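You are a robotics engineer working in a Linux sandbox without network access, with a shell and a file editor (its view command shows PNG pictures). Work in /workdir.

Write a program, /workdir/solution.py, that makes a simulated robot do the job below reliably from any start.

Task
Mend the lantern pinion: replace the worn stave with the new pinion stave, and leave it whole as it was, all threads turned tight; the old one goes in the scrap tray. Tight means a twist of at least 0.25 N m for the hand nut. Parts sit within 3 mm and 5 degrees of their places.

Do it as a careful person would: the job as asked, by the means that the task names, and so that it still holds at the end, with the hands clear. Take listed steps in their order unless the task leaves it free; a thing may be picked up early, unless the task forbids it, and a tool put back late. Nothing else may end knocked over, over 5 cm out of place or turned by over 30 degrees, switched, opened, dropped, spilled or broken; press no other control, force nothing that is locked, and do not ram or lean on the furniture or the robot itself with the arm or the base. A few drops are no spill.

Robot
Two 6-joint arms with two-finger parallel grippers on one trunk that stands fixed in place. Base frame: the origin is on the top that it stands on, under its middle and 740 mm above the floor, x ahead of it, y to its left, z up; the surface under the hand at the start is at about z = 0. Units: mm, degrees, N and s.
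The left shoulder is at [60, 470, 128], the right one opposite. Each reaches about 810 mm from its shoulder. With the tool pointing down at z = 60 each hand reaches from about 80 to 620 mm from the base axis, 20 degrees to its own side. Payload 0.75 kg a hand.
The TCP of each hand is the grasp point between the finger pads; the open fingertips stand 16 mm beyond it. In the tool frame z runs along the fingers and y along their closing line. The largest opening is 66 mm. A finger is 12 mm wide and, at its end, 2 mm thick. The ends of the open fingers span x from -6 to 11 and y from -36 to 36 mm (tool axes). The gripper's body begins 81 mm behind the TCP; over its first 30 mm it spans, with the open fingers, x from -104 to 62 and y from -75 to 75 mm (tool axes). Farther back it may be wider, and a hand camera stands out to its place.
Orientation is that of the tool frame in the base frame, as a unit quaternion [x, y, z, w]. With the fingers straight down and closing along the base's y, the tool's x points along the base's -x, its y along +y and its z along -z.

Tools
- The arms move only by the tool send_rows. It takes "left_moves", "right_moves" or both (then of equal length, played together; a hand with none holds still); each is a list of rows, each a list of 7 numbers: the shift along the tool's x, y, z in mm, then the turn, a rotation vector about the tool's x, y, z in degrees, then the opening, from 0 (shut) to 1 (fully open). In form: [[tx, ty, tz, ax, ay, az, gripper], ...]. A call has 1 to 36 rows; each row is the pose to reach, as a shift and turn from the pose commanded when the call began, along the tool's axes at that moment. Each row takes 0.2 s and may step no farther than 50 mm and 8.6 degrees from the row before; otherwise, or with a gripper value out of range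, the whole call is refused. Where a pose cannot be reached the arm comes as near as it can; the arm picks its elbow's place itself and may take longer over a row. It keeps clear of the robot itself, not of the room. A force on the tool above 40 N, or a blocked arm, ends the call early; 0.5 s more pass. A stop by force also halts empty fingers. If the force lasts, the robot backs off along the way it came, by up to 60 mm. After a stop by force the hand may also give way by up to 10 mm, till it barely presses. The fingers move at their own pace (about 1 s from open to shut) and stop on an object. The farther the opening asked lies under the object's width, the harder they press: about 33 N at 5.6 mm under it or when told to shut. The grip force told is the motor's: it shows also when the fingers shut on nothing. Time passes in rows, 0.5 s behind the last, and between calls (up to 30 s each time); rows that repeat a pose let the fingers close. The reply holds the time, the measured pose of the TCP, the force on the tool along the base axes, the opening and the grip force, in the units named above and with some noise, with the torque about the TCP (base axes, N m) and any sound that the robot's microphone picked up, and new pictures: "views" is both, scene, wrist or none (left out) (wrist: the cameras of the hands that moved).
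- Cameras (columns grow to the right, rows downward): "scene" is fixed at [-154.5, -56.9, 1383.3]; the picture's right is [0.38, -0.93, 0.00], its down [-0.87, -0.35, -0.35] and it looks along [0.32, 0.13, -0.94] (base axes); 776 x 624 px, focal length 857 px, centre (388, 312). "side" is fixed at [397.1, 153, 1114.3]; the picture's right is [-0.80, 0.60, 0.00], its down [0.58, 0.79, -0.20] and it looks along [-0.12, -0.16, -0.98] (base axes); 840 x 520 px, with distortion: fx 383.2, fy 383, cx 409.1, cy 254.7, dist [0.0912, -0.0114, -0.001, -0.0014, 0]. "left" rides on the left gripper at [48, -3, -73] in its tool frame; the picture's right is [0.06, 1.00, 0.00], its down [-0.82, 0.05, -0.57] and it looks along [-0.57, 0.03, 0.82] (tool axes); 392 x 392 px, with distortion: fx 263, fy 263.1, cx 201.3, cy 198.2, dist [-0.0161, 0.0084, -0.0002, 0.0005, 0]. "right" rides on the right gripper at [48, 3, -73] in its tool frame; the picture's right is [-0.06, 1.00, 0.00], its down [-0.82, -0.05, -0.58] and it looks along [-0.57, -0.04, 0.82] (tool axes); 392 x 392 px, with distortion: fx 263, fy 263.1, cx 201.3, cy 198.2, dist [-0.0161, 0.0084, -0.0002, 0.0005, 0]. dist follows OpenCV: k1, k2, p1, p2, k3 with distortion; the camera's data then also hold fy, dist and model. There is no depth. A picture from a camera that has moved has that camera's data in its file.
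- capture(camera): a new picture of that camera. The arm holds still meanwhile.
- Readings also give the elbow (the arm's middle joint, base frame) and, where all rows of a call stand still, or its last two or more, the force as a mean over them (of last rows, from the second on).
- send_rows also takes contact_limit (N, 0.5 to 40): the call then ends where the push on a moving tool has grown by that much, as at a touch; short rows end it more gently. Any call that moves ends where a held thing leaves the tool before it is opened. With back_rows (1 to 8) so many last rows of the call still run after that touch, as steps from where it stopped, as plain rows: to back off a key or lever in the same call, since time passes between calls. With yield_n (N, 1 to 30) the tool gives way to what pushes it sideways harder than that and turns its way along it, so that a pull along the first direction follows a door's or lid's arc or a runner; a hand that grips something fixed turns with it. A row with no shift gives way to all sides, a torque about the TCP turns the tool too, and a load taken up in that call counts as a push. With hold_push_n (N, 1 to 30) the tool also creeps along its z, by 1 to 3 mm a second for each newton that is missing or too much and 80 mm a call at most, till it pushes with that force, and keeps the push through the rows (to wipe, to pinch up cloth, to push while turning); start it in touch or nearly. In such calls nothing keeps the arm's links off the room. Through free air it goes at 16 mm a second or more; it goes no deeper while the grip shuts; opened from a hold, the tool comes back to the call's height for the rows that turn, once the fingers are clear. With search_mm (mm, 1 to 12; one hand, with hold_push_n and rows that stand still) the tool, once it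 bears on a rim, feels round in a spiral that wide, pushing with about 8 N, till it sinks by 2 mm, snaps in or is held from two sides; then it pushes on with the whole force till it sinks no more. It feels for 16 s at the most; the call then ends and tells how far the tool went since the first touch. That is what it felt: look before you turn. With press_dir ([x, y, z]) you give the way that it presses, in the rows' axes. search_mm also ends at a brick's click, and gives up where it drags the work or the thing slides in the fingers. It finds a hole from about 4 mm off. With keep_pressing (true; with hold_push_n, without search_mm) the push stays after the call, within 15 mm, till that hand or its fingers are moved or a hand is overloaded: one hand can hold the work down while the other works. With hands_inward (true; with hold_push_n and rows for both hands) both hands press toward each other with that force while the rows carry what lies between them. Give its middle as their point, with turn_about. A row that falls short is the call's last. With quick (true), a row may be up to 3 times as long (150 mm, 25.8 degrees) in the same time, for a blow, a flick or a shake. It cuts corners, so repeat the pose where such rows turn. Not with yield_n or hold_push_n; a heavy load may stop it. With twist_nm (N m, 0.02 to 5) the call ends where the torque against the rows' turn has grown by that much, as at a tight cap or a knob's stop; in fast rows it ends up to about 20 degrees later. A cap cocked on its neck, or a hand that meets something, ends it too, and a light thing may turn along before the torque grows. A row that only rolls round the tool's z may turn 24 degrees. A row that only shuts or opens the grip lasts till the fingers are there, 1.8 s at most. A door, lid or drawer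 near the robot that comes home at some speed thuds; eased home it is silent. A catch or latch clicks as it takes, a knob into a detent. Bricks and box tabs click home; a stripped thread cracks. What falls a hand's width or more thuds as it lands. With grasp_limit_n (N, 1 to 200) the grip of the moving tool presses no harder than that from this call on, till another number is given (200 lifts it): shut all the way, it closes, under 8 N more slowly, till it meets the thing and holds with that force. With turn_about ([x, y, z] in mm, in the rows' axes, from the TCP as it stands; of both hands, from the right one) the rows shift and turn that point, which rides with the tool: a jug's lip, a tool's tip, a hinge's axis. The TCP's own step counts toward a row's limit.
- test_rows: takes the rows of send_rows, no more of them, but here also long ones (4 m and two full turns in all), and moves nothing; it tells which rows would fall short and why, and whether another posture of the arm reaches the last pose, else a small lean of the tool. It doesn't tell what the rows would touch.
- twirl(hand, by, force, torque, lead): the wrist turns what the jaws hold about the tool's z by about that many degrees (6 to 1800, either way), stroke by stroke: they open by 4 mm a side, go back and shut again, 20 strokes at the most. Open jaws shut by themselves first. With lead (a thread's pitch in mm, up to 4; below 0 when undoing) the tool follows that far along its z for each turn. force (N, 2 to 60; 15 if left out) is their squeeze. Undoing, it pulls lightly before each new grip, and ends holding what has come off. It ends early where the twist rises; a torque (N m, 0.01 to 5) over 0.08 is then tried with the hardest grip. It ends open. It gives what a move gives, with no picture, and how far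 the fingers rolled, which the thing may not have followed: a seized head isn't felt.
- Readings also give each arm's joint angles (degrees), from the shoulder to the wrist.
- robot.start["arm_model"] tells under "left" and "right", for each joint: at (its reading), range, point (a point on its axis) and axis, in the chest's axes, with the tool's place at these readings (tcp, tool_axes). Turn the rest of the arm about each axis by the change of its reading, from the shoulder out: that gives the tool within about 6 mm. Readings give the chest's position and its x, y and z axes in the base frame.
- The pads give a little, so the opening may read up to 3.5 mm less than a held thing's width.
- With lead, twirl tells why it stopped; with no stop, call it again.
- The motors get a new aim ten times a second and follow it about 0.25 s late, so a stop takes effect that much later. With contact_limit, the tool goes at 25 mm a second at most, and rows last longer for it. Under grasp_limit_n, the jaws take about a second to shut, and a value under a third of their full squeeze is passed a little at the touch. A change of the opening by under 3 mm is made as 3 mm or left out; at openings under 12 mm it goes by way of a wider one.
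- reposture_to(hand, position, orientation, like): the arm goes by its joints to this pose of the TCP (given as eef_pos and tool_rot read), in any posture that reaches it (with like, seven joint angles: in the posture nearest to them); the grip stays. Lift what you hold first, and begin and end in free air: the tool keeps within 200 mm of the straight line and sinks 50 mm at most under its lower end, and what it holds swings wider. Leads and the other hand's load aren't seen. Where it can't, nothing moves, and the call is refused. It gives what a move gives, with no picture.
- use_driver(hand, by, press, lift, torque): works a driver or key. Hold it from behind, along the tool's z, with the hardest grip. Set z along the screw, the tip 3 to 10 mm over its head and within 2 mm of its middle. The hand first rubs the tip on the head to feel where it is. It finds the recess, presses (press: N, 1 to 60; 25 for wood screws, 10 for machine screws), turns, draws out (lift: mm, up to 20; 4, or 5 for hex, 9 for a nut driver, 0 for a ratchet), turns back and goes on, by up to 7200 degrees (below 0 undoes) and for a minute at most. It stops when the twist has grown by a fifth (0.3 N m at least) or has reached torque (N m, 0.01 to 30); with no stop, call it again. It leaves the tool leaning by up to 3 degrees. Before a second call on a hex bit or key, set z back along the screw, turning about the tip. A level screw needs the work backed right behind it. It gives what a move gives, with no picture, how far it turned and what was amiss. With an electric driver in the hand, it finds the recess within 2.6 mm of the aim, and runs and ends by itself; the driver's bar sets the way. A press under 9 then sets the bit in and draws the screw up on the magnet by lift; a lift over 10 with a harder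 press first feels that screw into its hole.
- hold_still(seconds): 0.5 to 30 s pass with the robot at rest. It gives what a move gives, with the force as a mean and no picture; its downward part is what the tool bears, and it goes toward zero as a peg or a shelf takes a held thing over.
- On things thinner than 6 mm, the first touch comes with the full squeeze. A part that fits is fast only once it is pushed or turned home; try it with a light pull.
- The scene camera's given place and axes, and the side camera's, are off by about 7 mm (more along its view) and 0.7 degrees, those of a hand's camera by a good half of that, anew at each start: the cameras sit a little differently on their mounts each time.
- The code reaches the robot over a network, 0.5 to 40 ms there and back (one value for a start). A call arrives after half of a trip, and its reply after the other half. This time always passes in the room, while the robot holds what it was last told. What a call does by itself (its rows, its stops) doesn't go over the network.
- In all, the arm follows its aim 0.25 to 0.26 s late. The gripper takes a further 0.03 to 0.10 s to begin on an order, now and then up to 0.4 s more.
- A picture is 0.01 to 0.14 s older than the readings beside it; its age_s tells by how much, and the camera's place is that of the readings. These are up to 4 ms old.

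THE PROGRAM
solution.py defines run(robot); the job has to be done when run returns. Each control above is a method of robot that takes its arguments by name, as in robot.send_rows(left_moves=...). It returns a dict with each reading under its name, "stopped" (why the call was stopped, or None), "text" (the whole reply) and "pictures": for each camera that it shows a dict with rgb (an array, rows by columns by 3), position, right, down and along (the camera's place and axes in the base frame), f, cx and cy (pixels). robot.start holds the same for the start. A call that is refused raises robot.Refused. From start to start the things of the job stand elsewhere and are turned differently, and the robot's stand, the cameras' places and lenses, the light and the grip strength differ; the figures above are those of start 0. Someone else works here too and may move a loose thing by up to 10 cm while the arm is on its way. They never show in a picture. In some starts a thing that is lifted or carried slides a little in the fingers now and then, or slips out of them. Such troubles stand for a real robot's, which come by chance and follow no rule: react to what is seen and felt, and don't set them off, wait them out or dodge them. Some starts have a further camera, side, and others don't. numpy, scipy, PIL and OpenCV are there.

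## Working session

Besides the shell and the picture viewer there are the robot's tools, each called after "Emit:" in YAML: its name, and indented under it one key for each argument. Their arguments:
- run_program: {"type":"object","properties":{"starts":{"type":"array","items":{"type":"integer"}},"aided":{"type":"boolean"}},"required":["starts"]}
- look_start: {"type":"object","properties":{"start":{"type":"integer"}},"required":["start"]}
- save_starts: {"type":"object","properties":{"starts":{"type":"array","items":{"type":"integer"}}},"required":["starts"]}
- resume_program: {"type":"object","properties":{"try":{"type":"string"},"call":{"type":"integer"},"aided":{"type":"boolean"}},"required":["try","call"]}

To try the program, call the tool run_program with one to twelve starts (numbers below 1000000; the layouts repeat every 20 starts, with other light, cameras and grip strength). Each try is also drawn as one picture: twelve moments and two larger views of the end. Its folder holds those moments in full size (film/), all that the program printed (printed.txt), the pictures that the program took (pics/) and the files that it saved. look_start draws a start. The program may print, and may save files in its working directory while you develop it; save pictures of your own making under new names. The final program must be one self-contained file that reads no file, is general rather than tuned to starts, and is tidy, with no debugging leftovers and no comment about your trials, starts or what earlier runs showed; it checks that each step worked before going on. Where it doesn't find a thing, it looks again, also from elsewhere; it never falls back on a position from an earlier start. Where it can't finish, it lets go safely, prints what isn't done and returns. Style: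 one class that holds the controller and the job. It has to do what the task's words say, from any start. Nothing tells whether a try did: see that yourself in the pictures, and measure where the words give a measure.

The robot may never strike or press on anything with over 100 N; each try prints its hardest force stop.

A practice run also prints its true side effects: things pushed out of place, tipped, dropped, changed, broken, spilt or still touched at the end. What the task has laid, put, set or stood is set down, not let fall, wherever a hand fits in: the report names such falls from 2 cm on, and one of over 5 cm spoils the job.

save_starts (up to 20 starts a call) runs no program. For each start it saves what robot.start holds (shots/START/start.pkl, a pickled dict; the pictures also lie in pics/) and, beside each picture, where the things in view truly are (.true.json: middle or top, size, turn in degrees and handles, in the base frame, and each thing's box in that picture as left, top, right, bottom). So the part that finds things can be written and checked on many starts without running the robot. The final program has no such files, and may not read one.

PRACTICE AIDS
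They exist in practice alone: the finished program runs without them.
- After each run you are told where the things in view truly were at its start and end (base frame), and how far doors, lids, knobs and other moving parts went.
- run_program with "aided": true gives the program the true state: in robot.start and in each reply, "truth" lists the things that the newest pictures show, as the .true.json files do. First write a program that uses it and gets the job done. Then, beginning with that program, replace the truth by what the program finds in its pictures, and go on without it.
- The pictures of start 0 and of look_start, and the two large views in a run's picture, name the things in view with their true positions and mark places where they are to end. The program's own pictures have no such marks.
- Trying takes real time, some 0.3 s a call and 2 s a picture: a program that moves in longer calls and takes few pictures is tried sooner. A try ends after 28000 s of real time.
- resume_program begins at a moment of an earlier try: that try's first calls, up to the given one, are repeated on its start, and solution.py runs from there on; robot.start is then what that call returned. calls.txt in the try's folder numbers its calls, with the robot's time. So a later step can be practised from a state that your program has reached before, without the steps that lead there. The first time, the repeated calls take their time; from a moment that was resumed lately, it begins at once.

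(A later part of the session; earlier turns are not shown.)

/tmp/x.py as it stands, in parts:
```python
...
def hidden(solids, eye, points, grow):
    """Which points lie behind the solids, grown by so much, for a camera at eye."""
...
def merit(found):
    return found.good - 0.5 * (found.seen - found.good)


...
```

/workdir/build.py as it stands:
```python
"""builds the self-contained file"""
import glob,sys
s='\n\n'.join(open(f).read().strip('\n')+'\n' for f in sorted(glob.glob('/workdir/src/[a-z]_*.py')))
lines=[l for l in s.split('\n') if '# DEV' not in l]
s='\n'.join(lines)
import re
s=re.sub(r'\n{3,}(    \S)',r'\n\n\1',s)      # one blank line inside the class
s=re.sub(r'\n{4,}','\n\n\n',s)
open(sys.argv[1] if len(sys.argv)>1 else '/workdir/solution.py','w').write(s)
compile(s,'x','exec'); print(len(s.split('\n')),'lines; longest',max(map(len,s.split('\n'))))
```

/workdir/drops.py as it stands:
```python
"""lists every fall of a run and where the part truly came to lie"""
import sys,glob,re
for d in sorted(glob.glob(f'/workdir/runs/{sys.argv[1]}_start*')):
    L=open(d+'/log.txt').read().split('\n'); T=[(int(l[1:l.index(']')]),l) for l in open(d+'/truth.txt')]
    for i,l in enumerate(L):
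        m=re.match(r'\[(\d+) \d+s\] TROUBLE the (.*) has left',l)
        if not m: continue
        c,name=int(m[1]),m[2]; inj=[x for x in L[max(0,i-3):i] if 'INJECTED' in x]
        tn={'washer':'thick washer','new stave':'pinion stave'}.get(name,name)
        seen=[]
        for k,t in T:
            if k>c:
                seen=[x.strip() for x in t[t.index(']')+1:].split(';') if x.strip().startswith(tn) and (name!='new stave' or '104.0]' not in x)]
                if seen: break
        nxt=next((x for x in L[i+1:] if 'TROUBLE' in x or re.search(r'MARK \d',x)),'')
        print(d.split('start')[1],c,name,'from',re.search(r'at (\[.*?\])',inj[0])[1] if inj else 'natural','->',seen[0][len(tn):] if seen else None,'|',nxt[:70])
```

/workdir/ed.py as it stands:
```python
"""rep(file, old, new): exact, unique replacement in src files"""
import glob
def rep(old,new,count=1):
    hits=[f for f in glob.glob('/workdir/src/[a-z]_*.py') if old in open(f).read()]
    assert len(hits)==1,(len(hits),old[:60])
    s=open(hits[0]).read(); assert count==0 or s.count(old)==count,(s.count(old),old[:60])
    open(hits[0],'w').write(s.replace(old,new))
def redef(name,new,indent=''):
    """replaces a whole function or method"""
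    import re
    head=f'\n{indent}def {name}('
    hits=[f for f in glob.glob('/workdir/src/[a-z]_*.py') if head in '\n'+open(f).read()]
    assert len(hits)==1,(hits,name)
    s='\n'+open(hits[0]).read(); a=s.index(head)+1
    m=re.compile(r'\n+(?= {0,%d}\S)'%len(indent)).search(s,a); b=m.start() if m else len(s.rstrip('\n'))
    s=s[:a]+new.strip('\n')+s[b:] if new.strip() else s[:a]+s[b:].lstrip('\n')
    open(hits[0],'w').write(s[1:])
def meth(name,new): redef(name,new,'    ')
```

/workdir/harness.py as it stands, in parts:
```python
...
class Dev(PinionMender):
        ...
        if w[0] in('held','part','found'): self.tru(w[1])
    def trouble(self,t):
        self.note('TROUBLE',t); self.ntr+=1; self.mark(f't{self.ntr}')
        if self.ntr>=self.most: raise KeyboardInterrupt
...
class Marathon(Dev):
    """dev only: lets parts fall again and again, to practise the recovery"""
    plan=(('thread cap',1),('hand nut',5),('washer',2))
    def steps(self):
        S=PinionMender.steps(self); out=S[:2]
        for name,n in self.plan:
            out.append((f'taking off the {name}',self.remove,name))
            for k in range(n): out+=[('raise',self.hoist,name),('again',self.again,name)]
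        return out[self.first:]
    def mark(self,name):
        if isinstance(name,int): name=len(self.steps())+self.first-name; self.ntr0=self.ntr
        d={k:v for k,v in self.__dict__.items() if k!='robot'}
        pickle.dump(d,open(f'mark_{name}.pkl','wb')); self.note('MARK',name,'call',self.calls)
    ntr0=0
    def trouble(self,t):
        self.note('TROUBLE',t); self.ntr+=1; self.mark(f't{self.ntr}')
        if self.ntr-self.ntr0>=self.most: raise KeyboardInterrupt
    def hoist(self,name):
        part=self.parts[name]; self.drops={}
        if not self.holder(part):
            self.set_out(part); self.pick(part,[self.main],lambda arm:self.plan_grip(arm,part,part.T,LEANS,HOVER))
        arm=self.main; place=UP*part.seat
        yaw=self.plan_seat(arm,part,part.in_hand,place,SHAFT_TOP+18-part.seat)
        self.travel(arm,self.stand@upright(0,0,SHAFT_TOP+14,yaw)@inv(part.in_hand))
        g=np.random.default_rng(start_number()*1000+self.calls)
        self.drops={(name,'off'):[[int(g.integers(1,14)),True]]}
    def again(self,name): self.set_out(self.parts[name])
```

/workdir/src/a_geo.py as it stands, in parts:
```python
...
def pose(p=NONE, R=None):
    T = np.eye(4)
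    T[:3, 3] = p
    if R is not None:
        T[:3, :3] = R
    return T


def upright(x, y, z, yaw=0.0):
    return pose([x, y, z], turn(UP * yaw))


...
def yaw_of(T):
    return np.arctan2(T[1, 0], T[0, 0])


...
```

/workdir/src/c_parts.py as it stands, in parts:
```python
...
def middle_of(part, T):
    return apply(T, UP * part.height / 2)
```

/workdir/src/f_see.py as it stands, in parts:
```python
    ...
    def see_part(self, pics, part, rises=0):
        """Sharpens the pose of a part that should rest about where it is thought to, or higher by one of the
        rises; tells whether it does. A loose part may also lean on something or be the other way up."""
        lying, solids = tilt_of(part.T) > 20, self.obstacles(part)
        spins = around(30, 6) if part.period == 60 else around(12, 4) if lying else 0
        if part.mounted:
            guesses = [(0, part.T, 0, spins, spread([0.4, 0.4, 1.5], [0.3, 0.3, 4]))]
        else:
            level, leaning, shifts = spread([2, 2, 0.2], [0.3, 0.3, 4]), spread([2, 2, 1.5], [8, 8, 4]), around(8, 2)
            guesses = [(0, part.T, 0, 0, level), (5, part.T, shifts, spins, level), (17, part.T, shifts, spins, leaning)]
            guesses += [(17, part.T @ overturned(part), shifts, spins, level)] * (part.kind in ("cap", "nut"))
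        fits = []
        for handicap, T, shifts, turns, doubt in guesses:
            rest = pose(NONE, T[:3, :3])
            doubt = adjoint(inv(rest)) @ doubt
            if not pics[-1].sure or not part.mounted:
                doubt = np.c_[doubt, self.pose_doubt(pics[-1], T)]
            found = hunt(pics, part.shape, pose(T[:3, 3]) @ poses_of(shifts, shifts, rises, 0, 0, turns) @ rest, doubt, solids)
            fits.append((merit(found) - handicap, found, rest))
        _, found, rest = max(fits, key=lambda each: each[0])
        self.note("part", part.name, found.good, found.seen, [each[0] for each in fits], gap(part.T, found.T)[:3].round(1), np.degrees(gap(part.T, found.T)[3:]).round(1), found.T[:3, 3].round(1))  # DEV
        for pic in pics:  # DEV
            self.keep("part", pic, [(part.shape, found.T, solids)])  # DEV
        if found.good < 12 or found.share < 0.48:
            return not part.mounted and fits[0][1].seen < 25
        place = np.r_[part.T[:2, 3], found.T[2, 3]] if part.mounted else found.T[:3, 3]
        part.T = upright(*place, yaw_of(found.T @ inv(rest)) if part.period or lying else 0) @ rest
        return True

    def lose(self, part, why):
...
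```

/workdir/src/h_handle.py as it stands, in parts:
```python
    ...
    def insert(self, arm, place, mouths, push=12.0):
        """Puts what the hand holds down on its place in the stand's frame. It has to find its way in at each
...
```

```bash
cd /workdir && cat runs/02[89]_start*/log.txt runs/030_start*/log.txt | python3 -c "
import sys,re,collections,numpy as np
d=collections.defaultdict(list)
for l in sys.stdin:
    m=re.match(r'\[\d+ \d+s\] part (.*?) (\d+) (\d+) \[.*\[ *(\S+) +(\S+) +(\S+) *\]$',l.strip())
    if m: d[m[1],float(m[6])>60].append((int(m[3]),int(m[2])/max(1,int(m[3]))))
for k,v in sorted(d.items()): v=np.array(v); print(k,len(v),'seen',np.percentile(v[:,0],[0,2,10,50]),'share',np.percentile(v[:,1],[0,2,10,50]).round(2))
"
python3 - <<'EOF'
import sys; sys.path.insert(0,'/workdir')
from ed import *
rep('''        _, found, rest = max(fits, key=lambda each: each[0])
''','''        if not part.mounted and fits[0][2].seen < 22:
            return True
        sound, _, found, rest = max(fits, key=lambda each: each[:2])
''')
rep("fits.append((merit(found) - handicap, found, rest))","fits.append((found.good >= 12 and found.share > 0.48, merit(found) - handicap, found, rest))")
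rep("[each[0] for each in fits], gap","[each[1] for each in fits], gap")
rep('''        if found.good < 12 or found.share < 0.48:
            return not part.mounted and fits[0][1].seen < 25
        place = np.r_[part.T[:2, 3], found.T[2, 3]] if part.mounted else found.T[:3, 3]
        part.T = upright(*place, yaw_of(found.T @ inv(rest)) if part.period or lying else 0) @ rest
        return True
''','''        if sound:
            T = upright(0, 0, 0, yaw_of(found.T @ inv(rest)) if part.period or lying else 0) @ rest
            place = np.r_[part.T[:2, 3], found.T[2, 3]] if part.mounted else middle_of(part, found.T) - middle_of(part, T)
            part.T = pose(place) @ T
        return sound
''')
rep("""rises; tells whether it does. A loose part may also lean on something or be the other way up.""","""rises; tells whether it does. A loose part may also lean on something or be the other way up, and
        is taken on trust while it is hidden.""")
EOF
cd /workdir; python3 t23.py 2>&1 | head -7
```

```text
('hand nut', False) 147 seen [ 12.    23.76 102.   105.  ] share [0.06 0.43 0.6  0.71]
('hand nut', True) 324 seen [ 95.  95.  96. 178.] share [0.43 0.63 0.67 0.73]
('new stave', False) 18 seen [53.   53.34 58.2  62.  ] share [0.72 0.74 0.77 0.84]
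('new stave', True) 8 seen [120.   120.14 120.7  123.  ] share [0.8  0.81 0.82 0.86]
('scrap tray', False) 10 seen [ 86.    87.98  95.9  100.5 ] share [0.45 0.49 0.65 0.72]
('thread cap', False) 137 seen [48. 48. 61. 63.] share [0.77 0.8  0.83 0.94]
('thread cap', True) 57 seen [70. 70. 70. 71.] share [0.68 0.72 0.75 0.81]
('top disc', False) 28 seen [186.   187.08 190.7  200.5 ] share [0.94 0.95 0.96 0.97]
('top disc', True) 32 seen [173.   173.62 177.3  189.  ] share [0.74 0.75 0.77 0.89]
('washer', False) 40 seen [85. 85. 85. 86.] share [0.82 0.84 0.86 0.89]
('washer', True) 34 seen [73. 73. 73. 75.] share [0.78 0.78 0.82 0.89]
('worn stave', True) 20 seen [33.   33.38 37.6  43.5 ] share [0.71 0.71 0.73 0.79]
True 0.4956223964691162
part hand nut 60 108 [21.0, 16.0, 19.0, -15.5] [ 0.6  0.5 -0.3] [-4.9 -4.8  0.4] [ 156.1 -258.9   -1.3]
True 0.599172830581665
part hand nut 56 108 [13.5, 12.0, 13.0, -3.5] [-1.1 -0.2  2.4] [-5.1 -0.3  4. ] [ 155.2 -260.2    1. ]
True 0.526479959487915
part hand nut 89 120 [20.5, 18.5, 56.5, 23.5] [ 2.4 -0.3 -3.1] [  2.8 -21.2   1.2] [ 352.4 -218.7   33.3]
True 0.4428215026855469
```

```bash
cd /workdir && grep -H "part scrap tray" runs/02[89]_start*/log.txt | cut -c1-150; python3 - <<'EOF'
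s=open('harness.py').read()
s=s.replace("""    ntr0=0
    def trouble""","""    ntr0=0; call0=0
    def set_out(self,part):
        super().set_out(part)
    def look(self,arm):
        if self.calls-self.call0>420: raise KeyboardInterrupt
        return super().look(arm)
    def trouble""").replace("self.ntr0=self.ntr\n","self.ntr0=self.ntr; self.call0=self.calls\n").replace("plan=(('thread cap',1),('hand nut',5),('washer',2))","plan=(('thread cap',2),('hand nut',4),('washer',1))")
s=s.replace("""    def set_out(self,part):
        super().set_out(part)
""","")
open('harness.py','w').write(s)
EOF
python3 build.py /tmp/x.py
```

```text
runs/028_start40/log.txt:[401 498s] part scrap tray 69 97 [ 1.4 -1.5 -3.2] [0.  0.2 0.1] [257.5 229.8   7.8]
runs/028_start52/log.txt:[405 496s] part scrap tray 74 101 [ 2.7  0.2 -0.2] [ 0.2 -0.1 -0.1] [256.4 229.7  11.3]
runs/028_start55/log.txt:[403 491s] part scrap tray 70 103 [-1.2 -1.2 -1.3] [ 0.4  0.  -0.3] [252.4 227.8   9. ]
runs/028_start57/log.txt:[389 482s] part scrap tray 58 86 [2.  0.2 0.1] [ 0.1 -0.1 -0.2] [260.4 233.9  11.4]
runs/028_start58/log.txt:[384 485s] part scrap tray 77 103 [ 0.8 -1.6 -3.4] [-0.   0.2  0.2] [255.6 225.5   7.1]
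runs/028_start59/log.txt:[415 554s] part scrap tray 44 98 [-1.4  9.8 -0. ] [-0.   0.   1.9] [256.2 285.3  11.3]
runs/028_start59/log.txt:[422 572s] part scrap tray 79 102 [ 0.2  1.4 -0.4] [-0.2  0.5  0. ] [255.4 286.2  12.1]
runs/028_start68/log.txt:[419 509s] part scrap tray 78 98 [-0.9  1.   0.1] [ 0.1  0.4 -0.2] [258.3 229.3  10.5]
runs/028_start73/log.txt:[433 527s] part scrap tray 71 100 [-0.6 -1.1 -0.2] [-0.1  0.3  0. ] [259.1 328.   12.1]
runs/029_start101/log.txt:[382 536s] part scrap tray 76 105 [61.5] [ 1.6 -1.9 -4. ] [ 0.1  0.3 -0.1] [257.1 233.3   7.1]
1974 lines; longest 139
```

Emit:
run_program:
  starts: [140,141,142,143,149,152,155,157]
  aided: true

```text
start 140: the program ran to its end; ended at 1858 s after 1364 calls; force stops 0; side effects: pinion nut was dropped, not set down; picture: runs/031_start140/film.png
truly, at the start (base frame, mm): pinion stave middle [300.0, -245.0, 55.0], turned -90.0 degrees; pinion stave middle [290.0, -81.0, 104.0], turned -90.0 degrees; pinion stave middle [326.0, -60.0, 104.0], turned -90.0 degrees; pinion stave middle [326.0, -19.0, 104.0], turned -90.0 degrees; pinion stave middle [290.0, 1.0, 104.0], turned -90.0 degrees; pinion stave middle [255.0, -19.0, 104.0], turned -90.0 degrees; top disc middle [290.0, -40.0, 151.0], turned -90.0 degrees; thick washer middle [290.0, -40.0, 172.0], turned -90.0 degrees; hand nut middle [290.0, -40.0, 185.0], turned -90.0 degrees; thread cap middle [290.0, -40.0, 206.0], turned -90.0 degrees; worn stave middle [255.0, -60.0, 104.0], turned -90.0 degrees; scrap tray top [260.0, 230.0, 16.0], turned -90.0 degrees; pinion stand middle [290.0, -40.0, 109.0], turned -90.0 degrees; pinion repair board middle [345.0, -40.0, 12.0], turned -90.0 degrees; scrap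 tray middle [260.0, 230.0, 28.0], turned -90.0 degrees
truly, at the end (base frame, mm): pinion stave middle [300.0, -245.0, 55.0], turned -90.0 degrees; pinion stave middle [290.0, -81.0, 104.0], turned -90.0 degrees; pinion stave middle [326.0, -60.0, 104.0], turned -90.0 degrees; pinion stave middle [326.0, -19.0, 104.0], turned -90.0 degrees; pinion stave middle [290.0, 1.0, 104.0], turned -90.0 degrees; pinion stave middle [255.0, -19.0, 104.0], turned -90.0 degrees; top disc middle [290.0, -40.0, 151.0], turned -90.0 degrees; thick washer middle [465.0, -288.0, 16.0], turned -143.0 degrees; hand nut middle [345.0, -246.0, 21.0], turned -106.0 degrees; thread cap middle [215.0, -180.0, 22.0], turned -133.0 degrees; worn stave middle [255.0, -60.0, 104.0], turned -90.0 degrees; scrap tray top [260.0, 230.0, 16.0], turned -90.0 degrees; scrap tray middle [260.0, 230.0, 28.0], turned -90.0 degrees; pinion leaflet middle [643.0, 222.0, 133.0], turned -90.0 degrees
the thread cap has left the fingers. | the hand nut has left the fingers. | the washer has left the fingers. | The pinion is mended.

start 141: the program ran to its end; ended at 4061 s after 1596 calls; force stops 0; side effects: pinion washer was dropped, not set down; pinion nut was dropped, not set down; picture: runs/031_start141/film.png
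truly, at the start (base frame, mm): pinion stave middle [300.0, -245.0, 55.0], turned -90.0 degrees; pinion stave middle [290.0, -81.0, 104.0], turned -90.0 degrees; pinion stave middle [326.0, -61.0, 104.0], turned -90.0 degrees; pinion stave middle [326.0, -20.0, 104.0], turned -90.0 degrees; pinion stave middle [290.0, 1.0, 104.0], turned -90.0 degrees; pinion stave middle [254.0, -20.0, 104.0], turned -90.0 degrees; top disc middle [290.0, -40.0, 151.0], turned -90.0 degrees; thick washer middle [290.0, -40.0, 172.0], turned -90.0 degrees; hand nut middle [290.0, -40.0, 185.0], turned -90.0 degrees; thread cap middle [290.0, -40.0, 206.0], turned -90.0 degrees; worn stave middle [254.0, -61.0, 104.0], turned -90.0 degrees; scrap tray top [260.0, 230.0, 16.0], turned -90.0 degrees; scrap tray middle [260.0, 230.0, 28.0], turned -90.0 degrees
truly, at the end (base frame, mm): pinion stave middle [300.0, -245.0, 55.0], turned -90.0 degrees; pinion stave middle [290.0, -81.0, 104.0], turned -90.0 degrees; pinion stave middle [326.0, -60.0, 104.0], turned -90.0 degrees; pinion stave middle [325.0, -19.0, 104.0], turned -90.0 degrees; pinion stave middle [290.0, 1.0, 104.0], turned -90.0 degrees; pinion stave middle [254.0, -19.0, 104.0], turned -90.0 degrees; top disc middle [290.0, -40.0, 151.0], turned -90.0 degrees; thick washer middle [800.0, -217.0, 4.0], turned 152.0 degrees; hand nut middle [251.0, -177.0, 21.0], turned -139.0 degrees; thread cap middle [326.0, -356.0, 22.0], turned 121.0 degrees; worn stave middle [255.0, -60.0, 104.0], turned -90.0 degrees; scrap tray top [260.0, 230.0, 16.0], turned -90.0 degrees; pinion stand middle [290.0, -40.0, 109.0], turned -90.0 degrees; scrap tray middle [260.0, 230.0, 28.0], turned -90.0 degrees; pinion repair board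 middle [345.0, -40.0, 12.0], turned -90.0 degrees; pinion leaflet middle [640.0, 200.0, 133.0], turned -88.0 degrees
the thread cap has left the fingers. | the hand nut has left the fingers. | the hand nut is nowhere to be seen. | the washer has left the fingers. | the washer isn't where it was. | the washer is nowhere to be seen. | too many troubles

start 142: the program ran to its end; ended at 1301 s after 981 calls; force stops 0; side effects: pinion nut was dropped, not set down; pinion washer was dropped, not set down; picture: runs/031_start142/film.png
truly, at the start (base frame, mm): pinion stave middle [300.0, -245.0, 55.0], turned -90.0 degrees; pinion stave middle [290.0, -81.0, 104.0], turned -90.0 degrees; pinion stave middle [326.0, -60.0, 104.0], turned -90.0 degrees; pinion stave middle [326.0, -19.0, 104.0], turned -90.0 degrees; pinion stave middle [290.0, 1.0, 104.0], turned -90.0 degrees; pinion stave middle [255.0, -19.0, 104.0], turned -90.0 degrees; top disc middle [290.0, -40.0, 151.0], turned -90.0 degrees; thick washer middle [290.0, -40.0, 172.0], turned -90.0 degrees; hand nut middle [290.0, -40.0, 185.0], turned -90.0 degrees; thread cap middle [290.0, -40.0, 206.0], turned -90.0 degrees; worn stave middle [255.0, -60.0, 104.0], turned -90.0 degrees; scrap tray top [260.0, 230.0, 16.0], turned -90.0 degrees; pinion stand middle [290.0, -40.0, 109.0], turned -90.0 degrees; pinion repair board middle [345.0, -40.0, 12.0], turned -90.0 degrees; scrap tray middle [260.0, 230.0, 28.0], turned -90.0 degrees
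truly, at the end (base frame, mm): pinion stave middle [300.0, -245.0, 55.0], turned -90.0 degrees; pinion stave middle [290.0, -81.0, 104.0], turned -90.0 degrees; pinion stave middle [326.0, -60.0, 104.0], turned -90.0 degrees; pinion stave middle [326.0, -19.0, 104.0], turned -90.0 degrees; pinion stave middle [290.0, 1.0, 104.0], turned -90.0 degrees; pinion stave middle [254.0, -19.0, 104.0], turned -90.0 degrees; top disc middle [290.0, -40.0, 151.0], turned -90.0 degrees; thick washer middle [266.0, -186.0, 16.0], turned 18.0 degrees; hand nut middle [465.0, -248.0, 21.0], turned 88.0 degrees; thread cap middle [177.0, -173.0, 22.0], turned -71.0 degrees; worn stave middle [254.0, -60.0, 104.0], turned -90.0 degrees; scrap tray top [260.0, 230.0, 16.0], turned -90.0 degrees; scrap tray middle [260.0, 230.0, 28.0], turned -90.0 degrees
the thread cap has left the fingers. | the hand nut has left the fingers. | the washer has left the fingers. | The pinion is mended.

start 143: the program ran to its end; ended at 1595 s after 1105 calls; force stops 0; side effects: pinion nut was dropped, not set down; pinion washer was dropped, not set down; picture: runs/031_start143/film.png
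truly, at the start (base frame, mm): pinion stave middle [300.0, -245.0, 55.0], turned -90.0 degrees; pinion stave middle [290.0, -81.0, 104.0], turned -90.0 degrees; pinion stave middle [326.0, -61.0, 104.0], turned -90.0 degrees; pinion stave middle [326.0, -20.0, 104.0], turned -90.0 degrees; pinion stave middle [290.0, 1.0, 104.0], turned -90.0 degrees; pinion stave middle [254.0, -20.0, 104.0], turned -90.0 degrees; top disc middle [290.0, -40.0, 151.0], turned -90.0 degrees; thick washer middle [290.0, -40.0, 172.0], turned -90.0 degrees; hand nut middle [290.0, -40.0, 185.0], turned -90.0 degrees; thread cap middle [290.0, -40.0, 206.0], turned -90.0 degrees; worn stave middle [254.0, -61.0, 104.0], turned -90.0 degrees; scrap tray top [260.0, 230.0, 16.0], turned -90.0 degrees; pinion stand middle [290.0, -40.0, 109.0], turned -90.0 degrees; pinion repair board middle [345.0, -40.0, 12.0], turned -90.0 degrees; scrap tray middle [260.0, 230.0, 28.0], turned -90.0 degrees
truly, at the end (base frame, mm): pinion stave middle [300.0, -245.0, 55.0], turned -90.0 degrees; pinion stave middle [290.0, -80.0, 104.0], turned -90.0 degrees; pinion stave middle [326.0, -60.0, 104.0], turned -90.0 degrees; pinion stave middle [326.0, -19.0, 104.0], turned -90.0 degrees; pinion stave middle [290.0, 2.0, 104.0], turned -90.0 degrees; pinion stave middle [255.0, -19.0, 104.0], turned -90.0 degrees; top disc middle [290.0, -39.0, 151.0], turned -90.0 degrees; thick washer middle [255.0, -182.0, 16.0], turned -166.0 degrees; hand nut middle [204.0, -232.0, 21.0], turned -46.0 degrees; thread cap middle [325.0, -207.0, 22.0], turned -53.0 degrees; worn stave middle [255.0, -60.0, 104.0], turned -90.0 degrees; scrap tray top [260.0, 230.0, 16.0], turned -90.0 degrees; scrap tray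 middle [260.0, 230.0, 28.0], turned -90.0 degrees
the thread cap has left the fingers. | the hand nut has left the fingers. | the washer has left the fingers. | The pinion is mended.

start 149: the program ran to its end; ended at 1478 s after 1076 calls; force stops 0; side effects: pinion nut was dropped, not set down; picture: runs/031_start149/film.png
truly, at the start (base frame, mm): pinion stave middle [300.0, -245.0, 55.0], turned -90.0 degrees; pinion stave middle [290.0, -81.0, 104.0], turned -90.0 degrees; pinion stave middle [326.0, -61.0, 104.0], turned -90.0 degrees; pinion stave middle [326.0, -20.0, 104.0], turned -90.0 degrees; pinion stave middle [290.0, 1.0, 104.0], turned -90.0 degrees; pinion stave middle [254.0, -20.0, 104.0], turned -90.0 degrees; top disc middle [290.0, -40.0, 151.0], turned -90.0 degrees; thick washer middle [290.0, -40.0, 172.0], turned -90.0 degrees; hand nut middle [290.0, -40.0, 185.0], turned -90.0 degrees; thread cap middle [290.0, -40.0, 206.0], turned -90.0 degrees; worn stave middle [254.0, -61.0, 104.0], turned -90.0 degrees; scrap tray top [260.0, 230.0, 16.0], turned -90.0 degrees; scrap tray middle [260.0, 230.0, 28.0], turned -90.0 degrees
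truly, at the end (base frame, mm): pinion stave middle [300.0, -245.0, 55.0], turned -90.0 degrees; pinion stave middle [290.0, -81.0, 104.0], turned -90.0 degrees; pinion stave middle [326.0, -61.0, 104.0], turned -90.0 degrees; pinion stave middle [326.0, -20.0, 104.0], turned -90.0 degrees; pinion stave middle [290.0, 1.0, 104.0], turned -90.0 degrees; pinion stave middle [254.0, -20.0, 104.0], turned -90.0 degrees; top disc middle [290.0, -40.0, 151.0], turned -90.0 degrees; thick washer middle [463.0, -290.0, 16.0], turned -179.0 degrees; hand nut middle [204.0, -209.0, 21.0], turned -118.0 degrees; thread cap middle [274.0, -179.0, 22.0], turned 127.0 degrees; worn stave middle [254.0, -61.0, 104.0], turned -90.0 degrees; scrap tray top [260.0, 230.0, 16.0], turned -90.0 degrees; scrap tray middle [260.0, 230.0, 28.0], turned -90.0 degrees; pinion leaflet middle [642.0, 225.0, 133.0], turned -90.0 degrees
truly, parts that move: yellow gift box front wall turns from 90 (shut) to 0 (open) degrees: -0 at the start, -0 to -0 on the way, -0 at the end
the thread cap has left the fingers. | the hand nut has left the fingers. | the washer has left the fingers. | The pinion is mended.

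start 152: the program ran to its end; ended at 1554 s after 1114 calls; force stops 0; side effects: pinion nut was dropped, not set down; pinion washer was dropped, not set down; picture: runs/031_start152/film.png
truly, at the start (base frame, mm): pinion stave middle [300.0, -245.0, 55.0], turned -90.0 degrees; pinion stave middle [290.0, -81.0, 104.0], turned -90.0 degrees; pinion stave middle [326.0, -60.0, 104.0], turned -90.0 degrees; pinion stave middle [326.0, -19.0, 104.0], turned -90.0 degrees; pinion stave middle [290.0, 1.0, 104.0], turned -90.0 degrees; pinion stave middle [255.0, -19.0, 104.0], turned -90.0 degrees; top disc middle [290.0, -40.0, 151.0], turned -90.0 degrees; thick washer middle [290.0, -40.0, 172.0], turned -90.0 degrees; hand nut middle [290.0, -40.0, 185.0], turned -90.0 degrees; thread cap middle [290.0, -40.0, 206.0], turned -90.0 degrees; worn stave middle [255.0, -60.0, 104.0], turned -90.0 degrees; scrap tray top [260.0, 230.0, 16.0], turned -90.0 degrees; pinion stand middle [290.0, -40.0, 109.0], turned -90.0 degrees; pinion repair board middle [345.0, -40.0, 12.0], turned -90.0 degrees; scrap tray middle [260.0, 230.0, 28.0], turned -90.0 degrees
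truly, at the end (base frame, mm): pinion stave middle [350.0, -262.0, 20.0], turned -154.0 degrees; pinion stave middle [290.0, -81.0, 104.0], turned -90.0 degrees; pinion stave middle [325.0, -60.0, 104.0], turned -90.0 degrees; pinion stave middle [325.0, -19.0, 104.0], turned -90.0 degrees; pinion stave middle [290.0, 1.0, 104.0], turned -90.0 degrees; pinion stave middle [254.0, -19.0, 104.0], turned -90.0 degrees; top disc middle [290.0, -40.0, 151.0], turned -90.0 degrees; thick washer middle [265.0, -254.0, 23.0], turned 134.0 degrees; hand nut middle [281.0, -157.0, 21.0], turned 1.0 degrees; thread cap middle [245.0, -293.0, 23.0], turned 59.0 degrees; worn stave middle [254.0, -61.0, 104.0], turned -90.0 degrees; scrap tray top [260.0, 230.0, 16.0], turned -90.0 degrees; scrap tray middle [260.0, 230.0, 28.0], turned -90.0 degrees; pinion leaflet middle [643.0, 249.0, 133.0], turned -90.0 degrees
the thread cap has left the fingers. | the right hand was stopped on its way (out of reach). | the hand nut has left the fingers. | the washer has left the fingers. | The pinion is mended.

start 155: the program ran to its end; ended at 1895 s after 1030 calls; force stops 0; side effects: pinion nut was dropped, not set down; picture: runs/031_start155/film.png
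truly, at the start (base frame, mm): pinion stave middle [300.0, -245.0, 55.0], turned -90.0 degrees; pinion stave middle [290.0, -81.0, 104.0], turned -90.0 degrees; pinion stave middle [326.0, -61.0, 104.0], turned -90.0 degrees; pinion stave middle [326.0, -20.0, 104.0], turned -90.0 degrees; pinion stave middle [290.0, 1.0, 104.0], turned -90.0 degrees; pinion stave middle [254.0, -20.0, 104.0], turned -90.0 degrees; top disc middle [290.0, -40.0, 151.0], turned -90.0 degrees; thick washer middle [290.0, -40.0, 172.0], turned -90.0 degrees; hand nut middle [290.0, -40.0, 185.0], turned -90.0 degrees; thread cap middle [290.0, -40.0, 206.0], turned -90.0 degrees; worn stave middle [254.0, -61.0, 104.0], turned -90.0 degrees; scrap tray top [260.0, 230.0, 16.0], turned -90.0 degrees; scrap tray middle [260.0, 230.0, 28.0], turned -90.0 degrees
truly, at the end (base frame, mm): pinion stave middle [300.0, -245.0, 55.0], turned -90.0 degrees; pinion stave middle [290.0, -81.0, 104.0], turned -90.0 degrees; pinion stave middle [325.0, -61.0, 104.0], turned -90.0 degrees; pinion stave middle [325.0, -20.0, 104.0], turned -90.0 degrees; pinion stave middle [290.0, 1.0, 104.0], turned -90.0 degrees; pinion stave middle [254.0, -20.0, 104.0], turned -90.0 degrees; top disc middle [290.0, -40.0, 151.0], turned -90.0 degrees; thick washer middle [290.0, -40.0, 172.0], turned -90.0 degrees; hand nut middle [606.0, -186.0, 9.0], turned -173.0 degrees; thread cap middle [223.0, -190.0, 22.0], turned -43.0 degrees; worn stave middle [254.0, -61.0, 104.0], turned -90.0 degrees; scrap tray top [260.0, 230.0, 16.0], turned -90.0 degrees; scrap tray middle [260.0, 230.0, 28.0], turned -90.0 degrees
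the thread cap has left the fingers. | the hand nut has left the fingers. | no hand gets at the hand nut. | too many troubles

start 157: the program ran to its end; ended at 3170 s after 1336 calls; force stops 0; side effects: pinion nut was dropped, not set down; picture: runs/031_start157/film.png
truly, at the start (base frame, mm): pinion stave middle [300.0, -245.0, 55.0], turned -90.0 degrees; pinion stave middle [290.0, -81.0, 104.0], turned -90.0 degrees; pinion stave middle [326.0, -61.0, 104.0], turned -90.0 degrees; pinion stave middle [326.0, -20.0, 104.0], turned -90.0 degrees; pinion stave middle [290.0, 1.0, 104.0], turned -90.0 degrees; pinion stave middle [254.0, -20.0, 104.0], turned -90.0 degrees; top disc middle [290.0, -40.0, 151.0], turned -90.0 degrees; thick washer middle [290.0, -40.0, 172.0], turned -90.0 degrees; hand nut middle [290.0, -40.0, 185.0], turned -90.0 degrees; thread cap middle [290.0, -40.0, 206.0], turned -90.0 degrees; worn stave middle [254.0, -61.0, 104.0], turned -90.0 degrees; scrap tray top [260.0, 230.0, 16.0], turned -90.0 degrees; pinion stand middle [290.0, -40.0, 109.0], turned -90.0 degrees; pinion repair board middle [345.0, -40.0, 12.0], turned -90.0 degrees; scrap tray middle [260.0, 230.0, 28.0], turned -90.0 degrees
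truly, at the end (base frame, mm): pinion stave middle [300.0, -245.0, 55.0], turned -90.0 degrees; pinion stave middle [290.0, -81.0, 104.0], turned -90.0 degrees; pinion stave middle [325.0, -61.0, 104.0], turned -90.0 degrees; pinion stave middle [325.0, -20.0, 104.0], turned -90.0 degrees; pinion stave middle [290.0, 1.0, 104.0], turned -90.0 degrees; pinion stave middle [254.0, -20.0, 104.0], turned -90.0 degrees; top disc middle [290.0, -40.0, 151.0], turned -90.0 degrees; thick washer middle [290.0, -40.0, 172.0], turned -90.0 degrees; hand nut middle [293.0, -36.0, 210.0], turned -57.0 degrees; thread cap middle [301.0, -216.0, 22.0], turned -84.0 degrees; worn stave middle [254.0, -61.0, 104.0], turned -90.0 degrees; scrap tray top [260.0, 230.0, 16.0], turned -90.0 degrees; pinion stand middle [290.0, -40.0, 109.0], turned -90.0 degrees; scrap tray middle [260.0, 230.0, 28.0], turned -90.0 degrees; pinion repair board middle [345.0, -40.0, 12.0], turned -90.0 degrees
the thread cap has left the fingers. | the thread cap isn't where it was. | the hand nut has left the fingers. | the hand nut is nowhere to be seen. | too many troubles
```

```bash
cd /workdir && ls && wc -l src/*.py && ls runs | tail -12 && python3 drops.py 031
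```

```text
__pycache__
bench.pkl
bench.py
big.py
build.py
bundle.pkl
bundle.py
bundle2.py
calib_model.py
caltest.py
carve.py
carve2.py
carve3.py
chk.py
dev.py
dev_solution.py
drops.py
ed.py
edit1.py
err.pkl
err1.py
err2.py
exp.py
fing1.py
fing2.py
fing3.py
harness.py
hist.py
kin.py
lagfit.py
lg.sh
montage.py
old
ov.py
pics
plot.py
probe4.py
raw.py
runs
shapefit.py
shots
shp.py
sid.py
sid2.py
sid3.py
sid4.py
sid5.py
solution.py
src
start0
stiff.py
t1.py
t10.py
t11.py
t12.py
t13.py
t14.py
t15.py
t16.py
t17.py
t18.py
t19.py
t2.py
t20.py
t21.py
t22.py
t23.py
t3.py
t4.py
t5.py
t6.py
t7.py
t8.py
t9.py
view
    90 src/a_geo.py
   417 src/b_vis.py
   204 src/c_parts.py
   210 src/d_arm.py
   179 src/e_robot.py
   203 src/f_see.py
   162 src/g_plan.py
   211 src/h_handle.py
   320 src/i_job.py
  1996 total
030_start129
030_start132
030_start135
030_start137
031_start140
031_start141
031_start142
031_start143
031_start149
031_start152
031_start155
031_start157
140 106 thread cap from [295. -37. 221.] ->  [251.0, -162.0, 23.0] 56.0 90 | [239 330s] MARK 5 call 239
140 274 thread cap from [293. -39. 216.] ->  [290.0, -40.0, 207.0] -126.0 0 | [332 441s] MARK 7 call 332
140 525 hand nut from [294. -39. 219.] ->  [338.0, -201.0, 21.0] -172.0 180 | [574 771s] TROUBLE the hand nut has left the fingers
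140 574 hand nut from natural ->  [338.0, -201.0, 21.0] -172.0 180 | [718 981s] MARK 10 call 718
140 757 hand nut from [294. -39. 215.] ->  [382.0, -168.0, 21.0] 47.0 180 | [897 1204s] MARK 12 call 897
140 932 hand nut from [295. -37. 210.] ->  [355.0, -251.0, 27.0] 44.0 156 | [1148 1588s] MARK 14 call 1148
140 1183 hand nut from [294. -38. 215.] ->  [345.0, -246.0, 21.0] -106.0 0 | [1200 1671s] MARK 16 call 1200
140 1291 washer from [293. -37. 213.] ->  [291.0, -39.0, 172.0] -101.0 0 | [1362 1852s] MARK 19 call 1362
141 106 thread cap from [295. -45. 217.] ->  [286.0, -156.0, 22.0] 31.0 180 | [303 436s] MARK 5 call 303
141 337 thread cap from [296. -46. 218.] ->  [224.0, -145.0, 23.0] -167.0 90 | [413 572s] MARK 7 call 413
141 614 hand nut from [293. -45. 219.] ->  [189.0, -308.0, 21.0] 170.0 0 | [634 891s] MARK 10 call 634
141 665 hand nut from [293. -45. 216.] ->  [47.0, -243.0, 9.0] 162.0 0 | [784 1266s] MARK 12 call 784
141 818 hand nut from [292. -43. 217.] ->  [218.0, -147.0, 21.0] 91.0 0 | [833 1332s] MARK 14 call 833
141 870 hand nut from [292. -43. 214.] ->  [149.0, -211.0, 17.0] 87.0 90 | [974 1831s] TROUBLE the hand nut is nowhere to be seen
141 1238 washer from [294. -42. 212.] ->  [800.0, -217.0, 4.0] 152.0 180 | [1345 3000s] TROUBLE the washer isn't where it was
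142 103 thread cap from [289. -43. 223.] ->  [251.0, -166.0, 22.0] 88.0 180 | [236 338s] MARK 5 call 236
142 270 thread cap from [292. -42. 217.] ->  [245.0, -152.0, 22.0] 105.0 0 | [284 400s] MARK 7 call 284
142 467 hand nut from [290. -42. 220.] ->  [251.0, -120.0, 57.0] -179.0 0 | [544 751s] MARK 10 call 544
142 579 hand nut from [291. -42. 215.] ->  [253.0, -122.0, 57.0] -180.0 0 | [655 890s] MARK 12 call 655
142 690 hand nut from [291. -42. 217.] ->  [253.0, -123.0, 57.0] -180.0 0 | [765 1028s] MARK 14 call 765
142 803 hand nut from [290. -43. 220.] ->  [309.0, -82.0, 159.0] -179.0 0 | [867 1151s] MARK 16 call 867
142 962 washer from [293. -43. 219.] ->  [266.0, -186.0, 16.0] 18.0 0 | [979 1292s] MARK 19 call 979
143 106 thread cap from [291. -43. 219.] ->  [261.0, -105.0, 58.0] -157.0 0 | [178 261s] MARK 5 call 178
143 212 thread cap from [290. -39. 219.] ->  [235.0, -250.0, 23.0] 29.0 90 | [299 442s] MARK 7 call 299
143 493 hand nut from [288. -41. 221.] ->  [269.0, -87.0, 159.0] 159.0 0 | [565 788s] MARK 10 call 565
143 602 hand nut from [291. -42. 222.] ->  [272.0, -136.0, 29.0] -179.0 90 | [765 1143s] MARK 12 call 765
143 800 hand nut from [290. -41. 217.] ->  [186.0, -201.0, 21.0] -3.0 0 | [815 1213s] MARK 14 call 815
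143 851 hand nut from [289. -41. 216.] ->  [283.0, -186.0, 29.0] -73.0 90 | [931 1376s] MARK 16 call 931
143 1030 washer from [289. -40. 211.] ->  [491.0, -24.0, 16.0] -109.0 180 | [1103 1586s] MARK 19 call 1103
149 100 thread cap from [288. -35. 218.] ->  [212.0, -231.0, 23.0] 138.0 90 | [231 323s] MARK 5 call 231
149 268 thread cap from [285. -39. 219.] ->  [190.0, -180.0, 23.0] 162.0 90 | [401 537s] MARK 7 call 401
149 589 hand nut from [288. -38. 219.] ->  [193.0, -211.0, 21.0] 29.0 0 | [604 818s] MARK 10 call 604
149 639 hand nut from [287. -38. 214.] ->  [290.0, -40.0, 195.0] -7.0 0 | [714 947s] MARK 12 call 714
149 751 hand nut from [289. -38. 221.] ->  [233.0, -162.0, 21.0] -45.0 0 | [774 1045s] MARK 14 call 774
149 809 hand nut from [290. -34. 212.] ->  [226.0, -392.0, 21.0] -167.0 0 | [902 1282s] MARK 16 call 902
149 1003 washer from [289. -37. 220.] ->  [272.0, -83.0, 154.0] -120.0 0 | [1074 1468s] MARK 19 call 1074
152 114 thread cap from [290. -43. 218.] ->  [262.0, -107.0, 58.0] -154.0 0 | [194 269s] MARK 5 call 194
152 232 thread cap from [290. -38. 224.] ->  [26.0, -320.0, 11.0] -58.0 90 | [281 434s] TROUBLE the right hand was stopped on its way (out of reach
152 542 hand nut from [292. -42. 212.] ->  [252.0, -179.0, 21.0] -107.0 180 | [685 970s] MARK 10 call 685
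152 721 hand nut from [291. -39. 214.] ->  [290.0, -40.0, 195.0] -1.0 0 | [752 1058s] TROUBLE the hand nut has left the fingers
152 752 hand nut from natural ->  [290.0, -40.0, 195.0] -3.0 0 | [821 1141s] MARK 12 call 821
152 859 hand nut from [293. -40. 221.] ->  [273.0, -90.0, 159.0] -1.0 0 | [930 1264s] MARK 14 call 930
152 968 hand nut from [292. -41. 217.] ->  [281.0, -157.0, 21.0] 1.0 0 | [991 1365s] MARK 16 call 991
152 1084 washer from [292. -39. 221.] ->  [265.0, -254.0, 23.0] 134.0 161 | [1112 1545s] MARK 19 call 1112
155 104 thread cap from [295. -42. 222.] ->  [248.0, -123.0, 58.0] -83.0 0 | [174 260s] MARK 5 call 174
155 216 thread cap from [294. -42. 220.] ->  [290.0, -40.0, 207.0] -35.0 0 | [270 377s] MARK 7 call 270
155 456 hand nut from [296. -40. 216.] ->  [346.0, -109.0, 57.0] 175.0 0 | [527 722s] MARK 10 call 527
155 566 hand nut from [296. -40. 217.] ->  [324.0, -164.0, 21.0] -152.0 180 | [729 1176s] TROUBLE the hand nut has left the fingers
155 729 hand nut from natural ->  [106.0, -285.0, 17.0] 175.0 90 | [834 1515s] MARK 12 call 834
155 869 hand nut from [295. -40. 216.] ->  [357.0, -115.0, 57.0] 174.0 0 | [946 1651s] MARK 14 call 946
155 984 hand nut from [297. -39. 219.] ->  [606.0, -186.0, 9.0] -173.0 0 | [1024 1860s] TROUBLE no hand gets at the hand nut
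157 113 thread cap from [286. -47. 223.] ->  [343.0, -103.0, 58.0] -94.0 0 | [187 277s] MARK 5 call 187
157 225 thread cap from [288. -45. 223.] ->  [311.0, 6.0, 161.0] 141.0 102 | [308 456s] TROUBLE the thread cap isn't where it was
157 577 hand nut from [290. -42. 220.] ->  [246.0, -118.0, 57.0] -179.0 0 | [653 902s] MARK 10 call 653
157 691 hand nut from [291. -45. 217.] ->  [124.0, -155.0, 9.0] 122.0 180 | [770 1075s] MARK 12 call 770
157 810 hand nut from [290. -43. 215.] ->  [229.0, -194.0, 21.0] 8.0 180 | [952 1326s] MARK 14 call 952
157 986 hand nut from [289. -43. 214.] ->  [293.0, -36.0, 210.0] -57.0 34 | [1083 1825s] TROUBLE the hand nut is nowhere to be seen
```

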